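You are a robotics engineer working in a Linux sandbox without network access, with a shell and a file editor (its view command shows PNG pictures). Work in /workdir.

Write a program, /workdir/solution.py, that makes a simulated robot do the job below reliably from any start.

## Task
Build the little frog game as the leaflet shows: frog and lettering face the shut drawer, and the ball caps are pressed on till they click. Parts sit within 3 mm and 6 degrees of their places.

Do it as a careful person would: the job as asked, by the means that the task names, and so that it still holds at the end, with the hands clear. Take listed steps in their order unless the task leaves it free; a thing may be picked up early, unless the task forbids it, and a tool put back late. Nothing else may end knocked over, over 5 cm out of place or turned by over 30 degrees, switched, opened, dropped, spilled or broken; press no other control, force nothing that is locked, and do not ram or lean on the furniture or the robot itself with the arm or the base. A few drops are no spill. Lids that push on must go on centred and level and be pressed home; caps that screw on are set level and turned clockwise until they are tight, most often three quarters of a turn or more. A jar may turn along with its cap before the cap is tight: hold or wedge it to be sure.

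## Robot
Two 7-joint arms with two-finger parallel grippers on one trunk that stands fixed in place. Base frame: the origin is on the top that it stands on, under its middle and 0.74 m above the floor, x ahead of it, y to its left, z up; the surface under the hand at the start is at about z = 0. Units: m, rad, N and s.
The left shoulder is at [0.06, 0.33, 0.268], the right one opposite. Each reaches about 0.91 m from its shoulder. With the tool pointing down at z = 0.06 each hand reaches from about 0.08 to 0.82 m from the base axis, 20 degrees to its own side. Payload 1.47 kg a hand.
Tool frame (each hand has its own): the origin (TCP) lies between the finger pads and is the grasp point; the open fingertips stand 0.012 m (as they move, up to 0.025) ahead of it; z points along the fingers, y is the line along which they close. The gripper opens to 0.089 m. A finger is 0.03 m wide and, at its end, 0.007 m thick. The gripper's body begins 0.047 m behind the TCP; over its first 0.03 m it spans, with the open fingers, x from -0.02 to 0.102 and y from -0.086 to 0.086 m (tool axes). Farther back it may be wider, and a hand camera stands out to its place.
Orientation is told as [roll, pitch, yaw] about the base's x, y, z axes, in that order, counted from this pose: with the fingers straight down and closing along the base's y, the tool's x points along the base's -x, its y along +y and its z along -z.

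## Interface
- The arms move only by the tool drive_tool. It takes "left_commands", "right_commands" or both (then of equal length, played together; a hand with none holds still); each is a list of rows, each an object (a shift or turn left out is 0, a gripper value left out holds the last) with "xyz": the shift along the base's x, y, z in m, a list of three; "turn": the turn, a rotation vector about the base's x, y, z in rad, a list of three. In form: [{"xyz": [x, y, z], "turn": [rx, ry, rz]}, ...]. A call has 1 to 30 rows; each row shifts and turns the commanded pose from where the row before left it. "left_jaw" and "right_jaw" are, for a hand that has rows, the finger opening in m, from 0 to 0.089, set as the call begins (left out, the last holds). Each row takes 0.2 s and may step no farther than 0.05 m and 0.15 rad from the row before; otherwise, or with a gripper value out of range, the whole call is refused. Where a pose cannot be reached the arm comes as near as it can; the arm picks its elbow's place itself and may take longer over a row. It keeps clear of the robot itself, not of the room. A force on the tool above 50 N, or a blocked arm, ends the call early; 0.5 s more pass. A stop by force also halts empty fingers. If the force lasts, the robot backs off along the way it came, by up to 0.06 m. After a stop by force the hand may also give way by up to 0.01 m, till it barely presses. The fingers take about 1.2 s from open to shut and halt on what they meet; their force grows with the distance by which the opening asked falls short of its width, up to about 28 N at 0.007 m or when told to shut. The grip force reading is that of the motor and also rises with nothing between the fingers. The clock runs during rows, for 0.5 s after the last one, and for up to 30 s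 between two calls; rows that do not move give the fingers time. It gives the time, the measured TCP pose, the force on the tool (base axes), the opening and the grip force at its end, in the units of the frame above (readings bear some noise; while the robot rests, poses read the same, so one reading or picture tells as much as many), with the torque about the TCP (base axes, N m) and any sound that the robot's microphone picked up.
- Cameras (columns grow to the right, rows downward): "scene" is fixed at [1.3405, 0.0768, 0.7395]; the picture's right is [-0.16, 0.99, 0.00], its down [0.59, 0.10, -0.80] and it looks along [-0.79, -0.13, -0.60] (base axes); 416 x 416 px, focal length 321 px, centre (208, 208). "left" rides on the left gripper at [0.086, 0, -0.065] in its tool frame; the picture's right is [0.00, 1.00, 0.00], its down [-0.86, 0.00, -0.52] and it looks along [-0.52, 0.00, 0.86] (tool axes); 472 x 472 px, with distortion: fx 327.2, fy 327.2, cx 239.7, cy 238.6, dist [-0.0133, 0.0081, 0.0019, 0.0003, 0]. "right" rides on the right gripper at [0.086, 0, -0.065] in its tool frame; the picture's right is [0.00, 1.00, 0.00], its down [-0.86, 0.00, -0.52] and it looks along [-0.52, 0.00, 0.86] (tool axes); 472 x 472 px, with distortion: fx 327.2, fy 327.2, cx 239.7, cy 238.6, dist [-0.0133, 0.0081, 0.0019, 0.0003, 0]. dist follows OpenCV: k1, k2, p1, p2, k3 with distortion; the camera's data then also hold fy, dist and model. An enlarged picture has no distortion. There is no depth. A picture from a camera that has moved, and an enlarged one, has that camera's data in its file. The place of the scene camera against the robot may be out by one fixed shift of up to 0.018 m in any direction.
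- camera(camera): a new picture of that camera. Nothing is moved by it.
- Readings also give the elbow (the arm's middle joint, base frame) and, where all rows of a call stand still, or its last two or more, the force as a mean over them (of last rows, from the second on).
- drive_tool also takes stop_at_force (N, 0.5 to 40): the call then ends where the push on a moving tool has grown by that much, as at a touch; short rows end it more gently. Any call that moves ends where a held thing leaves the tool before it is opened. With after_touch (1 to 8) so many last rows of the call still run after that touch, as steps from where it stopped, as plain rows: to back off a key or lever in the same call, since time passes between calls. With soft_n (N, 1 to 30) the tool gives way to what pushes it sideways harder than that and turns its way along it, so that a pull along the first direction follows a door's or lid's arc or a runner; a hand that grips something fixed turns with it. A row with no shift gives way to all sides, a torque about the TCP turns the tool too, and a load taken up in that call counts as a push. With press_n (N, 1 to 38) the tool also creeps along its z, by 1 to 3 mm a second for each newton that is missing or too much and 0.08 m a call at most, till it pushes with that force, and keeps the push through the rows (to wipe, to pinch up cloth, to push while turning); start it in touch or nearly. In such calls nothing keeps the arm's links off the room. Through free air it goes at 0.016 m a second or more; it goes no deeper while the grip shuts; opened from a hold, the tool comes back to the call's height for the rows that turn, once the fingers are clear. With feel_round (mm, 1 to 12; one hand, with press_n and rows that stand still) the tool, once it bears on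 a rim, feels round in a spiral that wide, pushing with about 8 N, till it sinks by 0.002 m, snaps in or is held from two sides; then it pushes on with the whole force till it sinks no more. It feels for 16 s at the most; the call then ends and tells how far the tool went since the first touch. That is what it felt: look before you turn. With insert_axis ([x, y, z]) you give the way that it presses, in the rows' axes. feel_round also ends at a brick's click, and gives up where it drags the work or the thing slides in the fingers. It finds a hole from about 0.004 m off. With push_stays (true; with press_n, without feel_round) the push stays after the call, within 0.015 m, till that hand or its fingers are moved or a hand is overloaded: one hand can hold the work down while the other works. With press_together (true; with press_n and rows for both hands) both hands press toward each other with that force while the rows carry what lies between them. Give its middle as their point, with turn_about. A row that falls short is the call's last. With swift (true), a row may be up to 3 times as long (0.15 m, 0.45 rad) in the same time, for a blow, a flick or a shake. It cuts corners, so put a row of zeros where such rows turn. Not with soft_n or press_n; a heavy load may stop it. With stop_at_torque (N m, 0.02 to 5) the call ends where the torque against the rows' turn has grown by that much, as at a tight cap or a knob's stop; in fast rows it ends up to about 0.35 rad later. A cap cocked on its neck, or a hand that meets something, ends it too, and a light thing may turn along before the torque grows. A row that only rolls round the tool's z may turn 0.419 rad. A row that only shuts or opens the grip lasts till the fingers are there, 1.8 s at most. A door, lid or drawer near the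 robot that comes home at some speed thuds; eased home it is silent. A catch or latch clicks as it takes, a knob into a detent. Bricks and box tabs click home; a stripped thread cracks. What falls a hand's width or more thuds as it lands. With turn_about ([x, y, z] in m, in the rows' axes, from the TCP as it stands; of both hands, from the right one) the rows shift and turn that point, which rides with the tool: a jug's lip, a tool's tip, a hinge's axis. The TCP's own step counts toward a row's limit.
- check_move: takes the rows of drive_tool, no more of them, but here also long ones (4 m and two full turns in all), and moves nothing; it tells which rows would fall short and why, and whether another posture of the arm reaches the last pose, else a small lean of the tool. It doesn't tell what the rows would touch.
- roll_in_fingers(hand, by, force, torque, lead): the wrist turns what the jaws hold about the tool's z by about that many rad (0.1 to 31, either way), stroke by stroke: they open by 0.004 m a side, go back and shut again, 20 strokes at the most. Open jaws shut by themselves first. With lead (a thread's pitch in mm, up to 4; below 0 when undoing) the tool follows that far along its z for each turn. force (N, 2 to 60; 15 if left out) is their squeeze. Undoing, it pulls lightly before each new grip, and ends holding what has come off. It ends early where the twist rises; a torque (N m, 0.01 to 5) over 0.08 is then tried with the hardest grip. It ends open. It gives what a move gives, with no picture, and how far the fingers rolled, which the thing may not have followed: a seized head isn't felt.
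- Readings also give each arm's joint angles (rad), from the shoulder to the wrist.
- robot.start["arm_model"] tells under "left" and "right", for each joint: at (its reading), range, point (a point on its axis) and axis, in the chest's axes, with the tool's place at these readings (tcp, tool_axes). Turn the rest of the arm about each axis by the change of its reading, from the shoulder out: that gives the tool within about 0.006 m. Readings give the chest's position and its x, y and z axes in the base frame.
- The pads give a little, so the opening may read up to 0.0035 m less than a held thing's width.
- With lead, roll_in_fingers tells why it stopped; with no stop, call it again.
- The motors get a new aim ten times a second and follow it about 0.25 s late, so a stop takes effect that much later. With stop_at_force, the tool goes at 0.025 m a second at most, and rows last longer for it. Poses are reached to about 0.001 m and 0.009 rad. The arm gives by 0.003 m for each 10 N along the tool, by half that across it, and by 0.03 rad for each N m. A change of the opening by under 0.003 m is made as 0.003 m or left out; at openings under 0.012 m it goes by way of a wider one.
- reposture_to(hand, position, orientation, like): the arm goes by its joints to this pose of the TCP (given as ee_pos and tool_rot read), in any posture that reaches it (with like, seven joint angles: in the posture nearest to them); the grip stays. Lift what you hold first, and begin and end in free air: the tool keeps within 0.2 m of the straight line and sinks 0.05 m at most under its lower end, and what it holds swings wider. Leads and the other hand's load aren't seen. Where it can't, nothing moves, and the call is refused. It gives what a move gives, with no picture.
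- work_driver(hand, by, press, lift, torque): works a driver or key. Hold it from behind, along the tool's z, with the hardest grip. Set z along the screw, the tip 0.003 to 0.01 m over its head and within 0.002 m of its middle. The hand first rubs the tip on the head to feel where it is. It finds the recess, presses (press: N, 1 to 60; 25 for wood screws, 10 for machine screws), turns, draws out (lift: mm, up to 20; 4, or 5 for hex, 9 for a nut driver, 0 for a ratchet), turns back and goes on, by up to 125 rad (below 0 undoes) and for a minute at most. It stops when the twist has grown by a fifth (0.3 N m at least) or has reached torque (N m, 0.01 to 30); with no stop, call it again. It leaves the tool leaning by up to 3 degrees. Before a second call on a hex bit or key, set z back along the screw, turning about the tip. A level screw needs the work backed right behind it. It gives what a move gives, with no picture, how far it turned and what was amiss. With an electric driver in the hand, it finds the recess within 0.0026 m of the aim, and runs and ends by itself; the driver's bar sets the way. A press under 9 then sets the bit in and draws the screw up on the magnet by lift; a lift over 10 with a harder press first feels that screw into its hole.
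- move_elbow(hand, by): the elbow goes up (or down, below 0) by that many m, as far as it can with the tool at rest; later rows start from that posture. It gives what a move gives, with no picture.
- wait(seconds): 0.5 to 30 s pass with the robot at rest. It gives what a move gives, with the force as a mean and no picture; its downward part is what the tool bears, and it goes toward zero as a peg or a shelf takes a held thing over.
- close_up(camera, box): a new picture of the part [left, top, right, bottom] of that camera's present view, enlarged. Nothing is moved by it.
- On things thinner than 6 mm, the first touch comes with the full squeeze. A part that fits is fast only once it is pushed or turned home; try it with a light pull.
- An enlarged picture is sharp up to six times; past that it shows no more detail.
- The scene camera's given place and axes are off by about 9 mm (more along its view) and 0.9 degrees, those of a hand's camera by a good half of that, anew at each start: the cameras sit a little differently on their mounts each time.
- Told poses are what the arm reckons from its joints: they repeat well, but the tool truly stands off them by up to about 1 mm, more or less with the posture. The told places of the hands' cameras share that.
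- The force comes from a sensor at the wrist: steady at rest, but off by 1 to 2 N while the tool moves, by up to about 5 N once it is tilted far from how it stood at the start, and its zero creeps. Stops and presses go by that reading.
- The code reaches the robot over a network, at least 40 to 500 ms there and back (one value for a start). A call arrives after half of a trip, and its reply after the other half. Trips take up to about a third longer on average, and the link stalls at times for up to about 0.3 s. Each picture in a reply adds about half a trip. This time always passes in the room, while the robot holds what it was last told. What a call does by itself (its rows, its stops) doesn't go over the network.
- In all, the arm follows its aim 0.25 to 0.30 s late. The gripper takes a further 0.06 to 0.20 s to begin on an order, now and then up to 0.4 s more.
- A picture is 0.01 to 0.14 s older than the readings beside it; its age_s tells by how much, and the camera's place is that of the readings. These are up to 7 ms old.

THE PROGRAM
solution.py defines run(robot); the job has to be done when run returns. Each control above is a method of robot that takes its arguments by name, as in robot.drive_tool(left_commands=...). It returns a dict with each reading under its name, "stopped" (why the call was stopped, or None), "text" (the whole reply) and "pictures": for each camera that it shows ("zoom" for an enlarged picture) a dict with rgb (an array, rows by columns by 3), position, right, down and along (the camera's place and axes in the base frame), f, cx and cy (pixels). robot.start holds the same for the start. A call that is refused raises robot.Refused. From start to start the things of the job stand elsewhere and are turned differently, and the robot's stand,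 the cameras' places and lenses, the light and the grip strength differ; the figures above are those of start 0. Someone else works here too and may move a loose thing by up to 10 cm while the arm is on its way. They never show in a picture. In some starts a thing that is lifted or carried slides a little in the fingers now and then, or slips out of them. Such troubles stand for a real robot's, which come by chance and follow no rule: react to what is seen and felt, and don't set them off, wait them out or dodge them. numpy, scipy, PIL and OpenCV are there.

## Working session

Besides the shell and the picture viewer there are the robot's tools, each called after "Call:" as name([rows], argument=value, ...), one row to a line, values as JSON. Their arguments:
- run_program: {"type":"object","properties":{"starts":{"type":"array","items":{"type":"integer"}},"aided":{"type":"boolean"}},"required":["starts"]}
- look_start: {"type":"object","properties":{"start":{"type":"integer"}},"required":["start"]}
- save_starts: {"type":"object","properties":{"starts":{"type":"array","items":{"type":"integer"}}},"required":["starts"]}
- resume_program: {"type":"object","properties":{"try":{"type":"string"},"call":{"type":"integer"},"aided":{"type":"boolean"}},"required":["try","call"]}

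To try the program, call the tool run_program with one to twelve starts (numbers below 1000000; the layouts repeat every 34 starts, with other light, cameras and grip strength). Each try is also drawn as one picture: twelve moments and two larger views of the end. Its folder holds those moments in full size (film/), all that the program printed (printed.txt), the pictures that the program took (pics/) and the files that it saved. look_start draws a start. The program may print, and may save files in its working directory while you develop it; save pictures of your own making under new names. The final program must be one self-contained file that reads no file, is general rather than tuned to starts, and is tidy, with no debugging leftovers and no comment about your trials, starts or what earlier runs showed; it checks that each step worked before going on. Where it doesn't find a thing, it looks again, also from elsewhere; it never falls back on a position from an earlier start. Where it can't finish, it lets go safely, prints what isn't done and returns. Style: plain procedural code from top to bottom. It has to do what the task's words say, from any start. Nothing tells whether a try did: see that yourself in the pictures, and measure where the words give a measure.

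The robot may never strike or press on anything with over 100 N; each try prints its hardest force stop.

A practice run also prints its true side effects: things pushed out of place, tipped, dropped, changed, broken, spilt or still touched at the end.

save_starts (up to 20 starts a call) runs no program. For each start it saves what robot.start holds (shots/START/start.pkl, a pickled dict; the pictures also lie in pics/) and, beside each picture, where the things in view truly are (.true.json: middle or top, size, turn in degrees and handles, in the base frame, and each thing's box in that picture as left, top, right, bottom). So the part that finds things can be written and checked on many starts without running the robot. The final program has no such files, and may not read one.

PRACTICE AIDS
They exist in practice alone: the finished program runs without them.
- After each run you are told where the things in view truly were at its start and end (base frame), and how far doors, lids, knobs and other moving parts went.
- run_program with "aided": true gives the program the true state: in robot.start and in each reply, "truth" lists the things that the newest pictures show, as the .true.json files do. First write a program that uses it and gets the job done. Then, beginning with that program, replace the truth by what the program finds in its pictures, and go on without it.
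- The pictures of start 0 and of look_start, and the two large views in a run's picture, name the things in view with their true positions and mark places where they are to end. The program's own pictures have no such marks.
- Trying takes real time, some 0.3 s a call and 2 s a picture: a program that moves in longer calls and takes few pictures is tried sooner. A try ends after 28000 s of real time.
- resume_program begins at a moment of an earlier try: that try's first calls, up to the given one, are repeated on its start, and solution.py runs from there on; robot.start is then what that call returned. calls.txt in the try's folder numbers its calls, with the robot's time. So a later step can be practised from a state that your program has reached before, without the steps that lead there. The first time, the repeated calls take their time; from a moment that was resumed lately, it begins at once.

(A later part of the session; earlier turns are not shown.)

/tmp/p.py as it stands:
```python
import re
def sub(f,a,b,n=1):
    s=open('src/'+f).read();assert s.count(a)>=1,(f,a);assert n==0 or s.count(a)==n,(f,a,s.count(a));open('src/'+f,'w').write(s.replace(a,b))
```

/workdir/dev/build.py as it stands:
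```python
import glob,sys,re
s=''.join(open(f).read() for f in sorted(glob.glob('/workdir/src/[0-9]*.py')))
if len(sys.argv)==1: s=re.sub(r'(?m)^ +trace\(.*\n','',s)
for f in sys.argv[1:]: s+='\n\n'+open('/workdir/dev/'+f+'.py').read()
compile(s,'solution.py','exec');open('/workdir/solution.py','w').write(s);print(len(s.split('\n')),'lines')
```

Call:
run_program(starts=[412,413,414,415,416,417,418,419,420,421,422,423])

```text
start 412: the program ran to its end; ended at 898 s after 345 calls; force stops 0; side effects: none; picture: runs/044_start412/film.png
truly, at the start (base frame, m): game case middle [0.405, -0.056, 0.089], turned 74.0 degrees; back board middle [0.138, 0.074, 0.07], turned 135.0 degrees; side board middle [0.173, 0.11, 0.053], turned 135.0 degrees; side board middle [0.209, 0.145, 0.053], turned 135.0 degrees; frog middle [0.485, -0.328, 0.033], turned 80.0 degrees; mill post middle [0.368, 0.163, 0.03], turned 135.0 degrees; bridge middle [0.283, 0.247, 0.033], turned -135.0 degrees; mill post middle [0.332, 0.198, 0.03], turned 135.0 degrees; bridge middle [0.23, 0.301, 0.033], turned -135.0 degrees; mill wheel middle [0.576, -0.437, 0.015], turned -79.0 degrees; score drawer middle [0.733, -0.313, 0.019], turned 126.0 degrees; ball cap middle [0.694, -0.059, 0.013], turned -32.0 degrees; ball cap middle [0.6, -0.165, 0.013], turned 99.0 degrees; leaflet middle [0.388, -0.504, 0.133], turned 143.0 degrees
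truly, at the end (base frame, m): game case middle [0.405, -0.056, 0.089], turned 74.0 degrees; back board middle [0.311, -0.028, 0.124], turned 74.0 degrees; side board middle [0.376, -0.16, 0.107], turned 164.0 degrees; side board middle [0.435, 0.049, 0.107], turned 164.0 degrees; frog middle [0.407, -0.056, 0.091], turned 74.0 degrees; mill post middle [0.46, -0.099, 0.072], turned -106.0 degrees; bridge middle [0.385, -0.121, 0.075], turned 74.0 degrees; mill post middle [0.474, -0.048, 0.072], turned 74.0 degrees; bridge middle [0.422, 0.011, 0.075], turned -106.0 degrees; mill wheel middle [0.467, -0.073, 0.088], turned 74.0 degrees; score drawer middle [0.433, -0.063, 0.027], turned 74.0 degrees; ball cap middle [0.34, 0.078, 0.186], turned 108.0 degrees; ball cap middle [0.279, -0.134, 0.186], turned -167.0 degrees

start 413: the program ran to its end; ended at 990 s after 391 calls; force stops 0; side effects: none; picture: runs/044_start413/film.png
truly, at the start (base frame, m): game case middle [0.442, -0.063, 0.089], turned 130.0 degrees; back board middle [0.138, 0.074, 0.07], turned 135.0 degrees; side board middle [0.173, 0.11, 0.053], turned 135.0 degrees; side board middle [0.209, 0.145, 0.053], turned 135.0 degrees; frog middle [0.348, -0.223, 0.033], turned 28.0 degrees; mill post middle [0.368, 0.163, 0.03], turned 135.0 degrees; bridge middle [0.283, 0.247, 0.033], turned -135.0 degrees; mill post middle [0.332, 0.198, 0.03], turned 135.0 degrees; bridge middle [0.23, 0.301, 0.033], turned -135.0 degrees; mill wheel middle [0.654, -0.03, 0.015], turned -122.0 degrees; score drawer middle [0.636, -0.275, 0.019], turned -32.0 degrees; ball cap middle [0.716, -0.439, 0.013], turned -31.0 degrees; ball cap middle [0.822, -0.333, 0.013], turned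 -93.0 degrees; leaflet middle [0.472, -0.532, 0.133], turned 130.0 degrees
truly, at the end (base frame, m): game case middle [0.407, -0.095, 0.089], turned 138.0 degrees; back board middle [0.342, -0.17, 0.124], turned 139.0 degrees; side board middle [0.489, -0.167, 0.107], turned -131.0 degrees; side board middle [0.325, -0.023, 0.107], turned -132.0 degrees; frog middle [0.408, -0.094, 0.091], turned 138.0 degrees; mill post middle [0.47, -0.065, 0.072], turned 138.0 degrees; bridge middle [0.457, -0.142, 0.075], turned 138.0 degrees; mill post middle [0.431, -0.03, 0.072], turned 139.0 degrees; bridge middle [0.355, -0.051, 0.075], turned -42.0 degrees; mill wheel middle [0.45, -0.047, 0.088], turned -41.0 degrees; score drawer middle [0.427, -0.074, 0.027], turned 138.0 degrees; ball cap middle [0.423, -0.243, 0.186], turned -57.0 degrees; ball cap middle [0.258, -0.097, 0.186], turned 51.0 degrees

start 414: the program ran to its end; ended at 964 s after 370 calls; force stops 0; side effects: none; picture: runs/044_start414/film.png
truly, at the start (base frame, m): game case middle [0.437, -0.011, 0.089], turned 137.0 degrees; back board middle [0.138, 0.074, 0.07], turned 135.0 degrees; side board middle [0.173, 0.11, 0.053], turned 135.0 degrees; side board middle [0.209, 0.145, 0.053], turned 135.0 degrees; frog middle [0.651, -0.033, 0.033], turned 140.0 degrees; mill post middle [0.368, 0.163, 0.03], turned 135.0 degrees; bridge middle [0.283, 0.247, 0.033], turned -135.0 degrees; mill post middle [0.332, 0.198, 0.03], turned 135.0 degrees; bridge middle [0.23, 0.301, 0.033], turned -135.0 degrees; mill wheel middle [0.304, -0.196, 0.015], turned 74.0 degrees; score drawer middle [0.713, -0.189, 0.019], turned 135.0 degrees; ball cap middle [0.524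, -0.364, 0.013], turned 67.0 degrees; ball cap middle [0.483, -0.254, 0.013], turned -164.0 degrees
truly, at the end (base frame, m): game case middle [0.389, -0.089, 0.089], turned 135.0 degrees; back board middle [0.32, -0.159, 0.124], turned 135.0 degrees; side board middle [0.467, -0.165, 0.107], turned -135.0 degrees; side board middle [0.311, -0.012, 0.107], turned -135.0 degrees; frog middle [0.39, -0.088, 0.091], turned 135.0 degrees; mill post middle [0.452, -0.062, 0.072], turned 135.0 degrees; bridge middle [0.436, -0.138, 0.075], turned -45.0 degrees; mill post middle [0.415, -0.025, 0.072], turned 135.0 degrees; bridge middle [0.339, -0.042, 0.075], turned 135.0 degrees; mill wheel middle [0.434, -0.043, 0.088], turned 135.0 degrees; score drawer middle [0.409, -0.069, 0.027], turned 135.0 degrees; ball cap middle [0.396, -0.237, 0.186], turned -90.0 degrees; ball cap middle [0.24, -0.083, 0.186], turned -165.0 degrees

start 415: the program ran to its end; ended at 1036 s after 392 calls; force stops 0; side effects: none; picture: runs/044_start415/film.png
truly, at the start (base frame, m): game case middle [0.428, -0.102, 0.089], turned 135.0 degrees; back board middle [0.138, 0.074, 0.07], turned 135.0 degrees; side board middle [0.173, 0.11, 0.053], turned 135.0 degrees; side board middle [0.209, 0.145, 0.053], turned 135.0 degrees; frog middle [0.49, 0.091, 0.033], turned 10.0 degrees; mill post middle [0.368, 0.163, 0.03], turned 135.0 degrees; bridge middle [0.283, 0.247, 0.033], turned -135.0 degrees; mill post middle [0.332, 0.198, 0.03], turned 135.0 degrees; bridge middle [0.23, 0.301, 0.033], turned -135.0 degrees; mill wheel middle [0.441, -0.333, 0.015], turned 32.0 degrees; score drawer middle [0.68, -0.219, 0.019], turned 135.0 degrees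; ball cap middle [0.559, -0.413, 0.013], turned 81.0 degrees; ball cap middle [0.808, -0.377, 0.013], turned -138.0 degrees; leaflet middle [0.372, -0.52, 0.133], turned 128.0 degrees
truly, at the end (base frame, m): game case middle [0.428, -0.102, 0.089], turned 135.0 degrees; back board middle [0.359, -0.173, 0.124], turned 135.0 degrees; side board middle [0.506, -0.179, 0.107], turned -135.0 degrees; side board middle [0.351, -0.025, 0.107], turned -135.0 degrees; frog middle [0.428, -0.101, 0.091], turned 135.0 degrees; mill post middle [0.491, -0.075, 0.072], turned 135.0 degrees; bridge middle [0.475, -0.151, 0.075], turned -44.0 degrees; mill post middle [0.455, -0.038, 0.072], turned 135.0 degrees; bridge middle [0.378, -0.055, 0.075], turned -45.0 degrees; mill wheel middle [0.474, -0.057, 0.088], turned -45.0 degrees; score drawer middle [0.447, -0.081, 0.027], turned 135.0 degrees; ball cap middle [0.435, -0.251, 0.186], turned -89.0 degrees; ball cap middle [0.279, -0.096, 0.186], turned 179.0 degrees

start 416: the program ran to its end; ended at 786 s after 306 calls; force stops 0; side effects: none; picture: runs/044_start416/film.png
truly, at the start (base frame, m): game case middle [0.361, -0.135, 0.089], turned 135.0 degrees; back board middle [0.138, 0.004, 0.07], turned 135.0 degrees; side board middle [0.173, 0.039, 0.053], turned 135.0 degrees; side board middle [0.209, 0.074, 0.053], turned 135.0 degrees; frog middle [0.389, -0.379, 0.033], turned -7.0 degrees; mill post middle [0.368, 0.092, 0.03], turned 135.0 degrees; bridge middle [0.283, 0.177, 0.033], turned -135.0 degrees; mill post middle [0.332, 0.127, 0.03], turned 135.0 degrees; bridge middle [0.23, 0.23, 0.033], turned -135.0 degrees; mill wheel middle [0.827, -0.349, 0.015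], turned 40.0 degrees; score drawer middle [0.645, -0.283, 0.019], turned -136.0 degrees; ball cap middle [0.51, -0.538, 0.013], turned 79.0 degrees; ball cap middle [0.52, -0.458, 0.013], turned 112.0 degrees; leaflet middle [0.346, -0.572, 0.133], turned 136.0 degrees
truly, at the end (base frame, m): game case middle [0.361, -0.135, 0.089], turned 135.0 degrees; back board middle [0.292, -0.205, 0.124], turned 135.0 degrees; side board middle [0.439, -0.212, 0.107], turned -135.0 degrees; side board middle [0.284, -0.058, 0.107], turned -135.0 degrees; frog middle [0.361, -0.135, 0.091], turned 135.0 degrees; mill post middle [0.424, -0.108, 0.072], turned 135.0 degrees; bridge middle [0.408, -0.184, 0.075], turned 135.0 degrees; mill post middle [0.387, -0.072, 0.072], turned 135.0 degrees; bridge middle [0.311, -0.088, 0.075], turned -45.0 degrees; mill wheel middle [0.406, -0.09, 0.088], turned 135.0 degrees; score drawer middle [0.381, -0.115, 0.027], turned 135.0 degrees; ball cap middle [0.212, -0.129, 0.186], turned 165.0 degrees; ball cap middle [0.368, -0.284, 0.186], turned -75.0 degrees

start 417: the program ran to its end; ended at 1024 s after 398 calls; force stops 0; side effects: none; picture: runs/044_start417/film.png
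truly, at the start (base frame, m): game case middle [0.455, -0.073, 0.089], turned 26.0 degrees; back board middle [0.138, 0.004, 0.07], turned 135.0 degrees; side board middle [0.173, 0.039, 0.053], turned 135.0 degrees; side board middle [0.209, 0.074, 0.053], turned 135.0 degrees; frog middle [0.611, -0.524, 0.033], turned 24.0 degrees; mill post middle [0.368, 0.092, 0.03], turned 135.0 degrees; bridge middle [0.283, 0.177, 0.033], turned -135.0 degrees; mill post middle [0.332, 0.127, 0.03], turned 135.0 degrees; bridge middle [0.23, 0.23, 0.033], turned -135.0 degrees; mill wheel middle [0.534, -0.365, 0.015], turned 19.0 degrees; score drawer middle [0.78, -0.342, 0.019], turned -59.0 degrees; ball cap middle [0.672, -0.576, 0.013], turned 35.0 degrees; ball cap middle [0.392, -0.281, 0.013], turned 91.0 degrees; leaflet middle [0.365, -0.555, 0.133], turned 124.0 degrees
truly, at the end (base frame, m): game case middle [0.454, -0.073, 0.089], turned 26.0 degrees; back board middle [0.411, 0.016, 0.124], turned 26.0 degrees; side board middle [0.357, -0.121, 0.107], turned 116.0 degrees; side board middle [0.552, -0.025, 0.107], turned 116.0 degrees; frog middle [0.455, -0.074, 0.091], turned 27.0 degrees; mill post middle [0.46, -0.142, 0.072], turned -154.0 degrees; bridge middle [0.393, -0.101, 0.075], turned 26.0 degrees; mill post middle [0.507, -0.119, 0.072], turned -154.0 degrees; bridge middle [0.515, -0.041, 0.075], turned -154.0 degrees; mill wheel middle [0.484, -0.131, 0.088], turned 26.0 degrees; score drawer middle [0.467, -0.099, 0.027], turned 26.0 degrees; ball cap middle [0.509, 0.065, 0.186], turned 131.0 degrees; ball cap middle [0.312, -0.032, 0.186], turned -124.0 degrees

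start 418: the program ran to its end; ended at 929 s after 330 calls; force stops 0; side effects: none; picture: runs/044_start418/film.png
truly, at the start (base frame, m): game case middle [0.441, -0.046, 0.089], turned -111.0 degrees; back board middle [0.138, 0.074, 0.07], turned 135.0 degrees; side board middle [0.173, 0.11, 0.053], turned 135.0 degrees; side board middle [0.209, 0.145, 0.053], turned 135.0 degrees; frog middle [0.342, -0.234, 0.033], turned -140.0 degrees; mill post middle [0.368, 0.163, 0.03], turned 135.0 degrees; bridge middle [0.283, 0.247, 0.033], turned -135.0 degrees; mill post middle [0.332, 0.198, 0.03], turned 135.0 degrees; bridge middle [0.23, 0.301, 0.033], turned -135.0 degrees; mill wheel middle [0.633, -0.14, 0.015], turned -149.0 degrees; score drawer middle [0.738, -0.361, 0.019], turned 136.0 degrees; ball cap middle [0.581, -0.293, 0.013], turned 6.0 degrees; ball cap middle [0.527, -0.235, 0.013], turned -101.0 degrees
truly, at the end (base frame, m): game case middle [0.512, -0.011, 0.089], turned -56.0 degrees; back board middle [0.594, 0.045, 0.124], turned -56.0 degrees; side board middle [0.45, 0.079, 0.107], turned 34.0 degrees; side board middle [0.573, -0.101, 0.107], turned 34.0 degrees; frog middle [0.511, -0.011, 0.091], turned -56.0 degrees; mill post middle [0.444, -0.025, 0.072], turned 124.0 degrees; bridge middle [0.475, 0.047, 0.075], turned 124.0 degrees; mill post middle [0.474, -0.069, 0.072], turned 124.0 degrees; bridge middle [0.552, -0.066, 0.075], turned 124.0 degrees; mill wheel middle [0.459, -0.047, 0.088], turned 124.0 degrees; score drawer middle [0.488, -0.027, 0.027], turned -56.0 degrees; ball cap middle [0.656, -0.046, 0.186], turned -81.0 degrees; ball cap middle [0.532, 0.136, 0.186],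 turned 136.0 degrees

start 419: the program ran to its end; ended at 825 s after 330 calls; force stops 0; side effects: none; picture: runs/044_start419/film.png
truly, at the start (base frame, m): game case middle [0.506, -0.077, 0.089], turned 92.0 degrees; back board middle [0.138, 0.074, 0.07], turned 135.0 degrees; side board middle [0.173, 0.11, 0.053], turned 135.0 degrees; side board middle [0.209, 0.145, 0.053], turned 135.0 degrees; frog middle [0.242, -0.149, 0.033], turned -101.0 degrees; mill post middle [0.368, 0.163, 0.03], turned 135.0 degrees; bridge middle [0.283, 0.247, 0.033], turned -135.0 degrees; mill post middle [0.332, 0.198, 0.03], turned 135.0 degrees; bridge middle [0.23, 0.301, 0.033], turned -135.0 degrees; mill wheel middle [0.608, -0.448, 0.015], turned -85.0 degrees; score drawer middle [0.724, -0.287, 0.019], turned 51.0 degrees; ball cap middle [0.472, -0.411, 0.013], turned -117.0 degrees; ball cap middle [0.54, -0.336, 0.013], turned -135.0 degrees; leaflet middle [0.399, -0.539, 0.133], turned 135.0 degrees
truly, at the end (base frame, m): game case middle [0.463, -0.079, 0.089], turned 68.0 degrees; back board middle [0.372, -0.042, 0.124], turned 68.0 degrees; side board middle [0.423, -0.18, 0.107], turned 158.0 degrees; side board middle [0.505, 0.022, 0.107], turned 158.0 degrees; frog middle [0.464, -0.079, 0.091], turned 68.0 degrees; mill post middle [0.512, -0.127, 0.072], turned 68.0 degrees; bridge middle [0.435, -0.142, 0.075], turned 68.0 degrees; mill post middle [0.532, -0.079, 0.072], turned 68.0 degrees; bridge middle [0.486, -0.016, 0.075], turned 68.0 degrees; mill wheel middle [0.523, -0.103, 0.088], turned 68.0 degrees; score drawer middle [0.489, -0.09, 0.027], turned 68.0 degrees; ball cap middle [0.329,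 -0.144, 0.186], turned -84.0 degrees; ball cap middle [0.411, 0.06, 0.186], turned 112.0 degrees

start 420: the program ran to its end; ended at 917 s after 373 calls; force stops 0; side effects: none; picture: runs/044_start420/film.png
truly, at the start (base frame, m): game case middle [0.329, -0.09, 0.089], turned -47.0 degrees; back board middle [0.138, 0.074, 0.07], turned 135.0 degrees; side board middle [0.173, 0.11, 0.053], turned 135.0 degrees; side board middle [0.209, 0.145, 0.053], turned 135.0 degrees; frog middle [0.513, -0.188, 0.033], turned -86.0 degrees; mill post middle [0.368, 0.163, 0.03], turned 135.0 degrees; bridge middle [0.283, 0.247, 0.033], turned -135.0 degrees; mill post middle [0.332, 0.198, 0.03], turned 135.0 degrees; bridge middle [0.23, 0.301, 0.033], turned -135.0 degrees; mill wheel middle [0.591, -0.428, 0.015], turned -11.0 degrees; score drawer middle [0.738, -0.311, 0.019], turned 120.0 degrees; ball cap middle [0.415, -0.325, 0.013], turned 121.0 degrees; ball cap middle [0.44, -0.257, 0.013], turned -44.0 degrees; leaflet middle [0.409, -0.519, 0.133], turned 139.0 degrees
truly, at the end (base frame, m): game case middle [0.474, 0.026, 0.089], turned -51.0 degrees; back board middle [0.551, 0.089, 0.124], turned -51.0 degrees; side board middle [0.406, 0.11, 0.107], turned 39.0 degrees; side board middle [0.542, -0.058, 0.107], turned 39.0 degrees; frog middle [0.474, 0.026, 0.091], turned -51.0 degrees; mill post middle [0.408, 0.006, 0.072], turned 129.0 degrees; bridge middle [0.433, 0.08, 0.075], turned 129.0 degrees; mill post middle [0.441, -0.035, 0.072], turned 129.0 degrees; bridge middle [0.519, -0.025, 0.075], turned 129.0 degrees; mill wheel middle [0.425, -0.015, 0.088], turned 129.0 degrees; score drawer middle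 [0.452, 0.008, 0.027], turned -51.0 degrees; ball cap middle [0.482, 0.174, 0.186], turned 159.0 degrees; ball cap middle [0.621, 0.004, 0.186], turned -75.0 degrees

start 421: the program ran to its end; ended at 756 s after 298 calls; force stops 0; side effects: none; picture: runs/044_start421/film.png
truly, at the start (base frame, m): game case middle [0.443, -0.154, 0.089], turned 37.0 degrees; back board middle [0.138, 0.004, 0.07], turned 135.0 degrees; side board middle [0.173, 0.039, 0.053], turned 135.0 degrees; side board middle [0.209, 0.074, 0.053], turned 135.0 degrees; frog middle [0.506, -0.416, 0.033], turned 46.0 degrees; mill post middle [0.368, 0.092, 0.03], turned 135.0 degrees; bridge middle [0.283, 0.177, 0.033], turned -135.0 degrees; mill post middle [0.332, 0.127, 0.03], turned 135.0 degrees; bridge middle [0.23, 0.23, 0.033], turned -135.0 degrees; mill wheel middle [0.726, -0.542, 0.015], turned -146.0 degrees; score drawer middle [0.686, -0.272, 0.019], turned 135.0 degrees; ball cap middle [0.762, -0.434, 0.013], turned 96.0 degrees; ball cap middle [0.634, -0.501, 0.013], turned 52.0 degrees; leaflet middle [0.321, -0.552, 0.133], turned 129.0 degrees
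truly, at the end (base frame, m): game case middle [0.443, -0.154, 0.089], turned 37.0 degrees; back board middle [0.385, -0.075, 0.124], turned 37.0 degrees; side board middle [0.356, -0.219, 0.107], turned 127.0 degrees; side board middle [0.531, -0.088, 0.107], turned 127.0 degrees; frog middle [0.444, -0.155, 0.091], turned 37.0 degrees; mill post middle [0.461, -0.221, 0.072], turned 37.0 degrees; bridge middle [0.388, -0.193, 0.075], turned 37.0 degrees; mill post middle [0.503, -0.19, 0.072], turned -143.0 degrees; bridge middle [0.497, -0.112, 0.075], turned 37.0 degrees; mill wheel middle [0.482, -0.206, 0.088], turned -143.0 degrees; score drawer middle [0.461, -0.176, 0.027], turned 37.0 degrees; ball cap middle [0.472, -0.008, 0.186], turned 68.0 degrees; ball cap middle [0.295, -0.14, 0.186], turned 127.0 degrees

start 422: the program ran to its end; ended at 792 s after 309 calls; force stops 0; side effects: none; picture: runs/044_start422/film.png
truly, at the start (base frame, m): game case middle [0.391, -0.149, 0.089], turned -65.0 degrees; back board middle [0.138, 0.004, 0.07], turned 135.0 degrees; side board middle [0.173, 0.039, 0.053], turned 135.0 degrees; side board middle [0.209, 0.074, 0.053], turned 135.0 degrees; frog middle [0.459, -0.373, 0.033], turned 176.0 degrees; mill post middle [0.368, 0.092, 0.03], turned 135.0 degrees; bridge middle [0.283, 0.177, 0.033], turned -135.0 degrees; mill post middle [0.332, 0.127, 0.03], turned 135.0 degrees; bridge middle [0.23, 0.23, 0.033], turned -135.0 degrees; mill wheel middle [0.568, -0.397, 0.015], turned 147.0 degrees; score drawer middle [0.704, -0.282, 0.019], turned 139.0 degrees; ball cap middle [0.534, -0.475, 0.013], turned -153.0 degrees; ball cap middle [0.612, -0.554, 0.013],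 turned 167.0 degrees; leaflet middle [0.435, -0.593, 0.133], turned 136.0 degrees
truly, at the end (base frame, m): game case middle [0.493, -0.035, 0.089], turned -49.0 degrees; back board middle [0.569, 0.03, 0.124], turned -49.0 degrees; side board middle [0.422, 0.048, 0.107], turned 41.0 degrees; side board middle [0.565, -0.118, 0.107], turned 41.0 degrees; frog middle [0.492, -0.035, 0.091], turned -49.0 degrees; mill post middle [0.428, -0.057, 0.072], turned 131.0 degrees; bridge middle [0.451, 0.018, 0.075], turned 131.0 degrees; mill post middle [0.462, -0.096, 0.072], turned 131.0 degrees; bridge middle [0.54, -0.085, 0.075], turned 131.0 degrees; mill wheel middle [0.445, -0.076, 0.088], turned 131.0 degrees; score drawer middle [0.472, -0.054, 0.027], turned -49.0 degrees; ball cap middle [0.641, -0.053, 0.186], turned -79.0 degrees; ball cap middle [0.497, 0.114, 0.186], turned 145.0 degrees

start 423: the program ran to its end; ended at 1033 s after 410 calls; force stops 1, the hardest at 50 N; side effects: none; picture: runs/044_start423/film.png
truly, at the start (base frame, m): game case middle [0.441, -0.035, 0.089], turned -149.0 degrees; back board middle [0.138, 0.074, 0.07], turned 135.0 degrees; side board middle [0.173, 0.11, 0.053], turned 135.0 degrees; side board middle [0.209, 0.145, 0.053], turned 135.0 degrees; frog middle [0.49, -0.276, 0.033], turned 141.0 degrees; mill post middle [0.368, 0.163, 0.03], turned 135.0 degrees; bridge middle [0.283, 0.247, 0.033], turned -135.0 degrees; mill post middle [0.332, 0.198, 0.03], turned 135.0 degrees; bridge middle [0.23, 0.301, 0.033], turned -135.0 degrees; mill wheel middle [0.756, -0.472, 0.015], turned 31.0 degrees; score drawer middle [0.692, -0.205, 0.019], turned 135.0 degrees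; ball cap middle [0.821, -0.311, 0.013], turned -13.0 degrees; ball cap middle [0.567, -0.385, 0.013], turned -67.0 degrees; leaflet middle [0.376, -0.54, 0.133], turned 131.0 degrees
truly, at the end (base frame, m): game case middle [0.404, -0.094, 0.089], turned 145.0 degrees; back board middle [0.349, -0.175, 0.124], turned 145.0 degrees; side board middle [0.495, -0.156, 0.107], turned -125.0 degrees; side board middle [0.315, -0.032, 0.107], turned -125.0 degrees; frog middle [0.405, -0.093, 0.091], turned 144.0 degrees; mill post middle [0.463, -0.056, 0.072], turned 145.0 degrees; bridge middle [0.46, -0.134, 0.075], turned -35.0 degrees; mill post middle [0.419, -0.026, 0.072], turned 146.0 degrees; bridge middle [0.348, -0.057, 0.075], turned -35.0 degrees; mill wheel middle [0.441, -0.042, 0.088], turned 145.0 degrees; score drawer middle [0.42, -0.07, 0.027], turned 145.0 degrees; ball cap middle [0.257, -0.113, 0.186], turned -170.0 degrees; ball cap middle [0.438, -0.239, 0.186], turned -73.0 degrees
```

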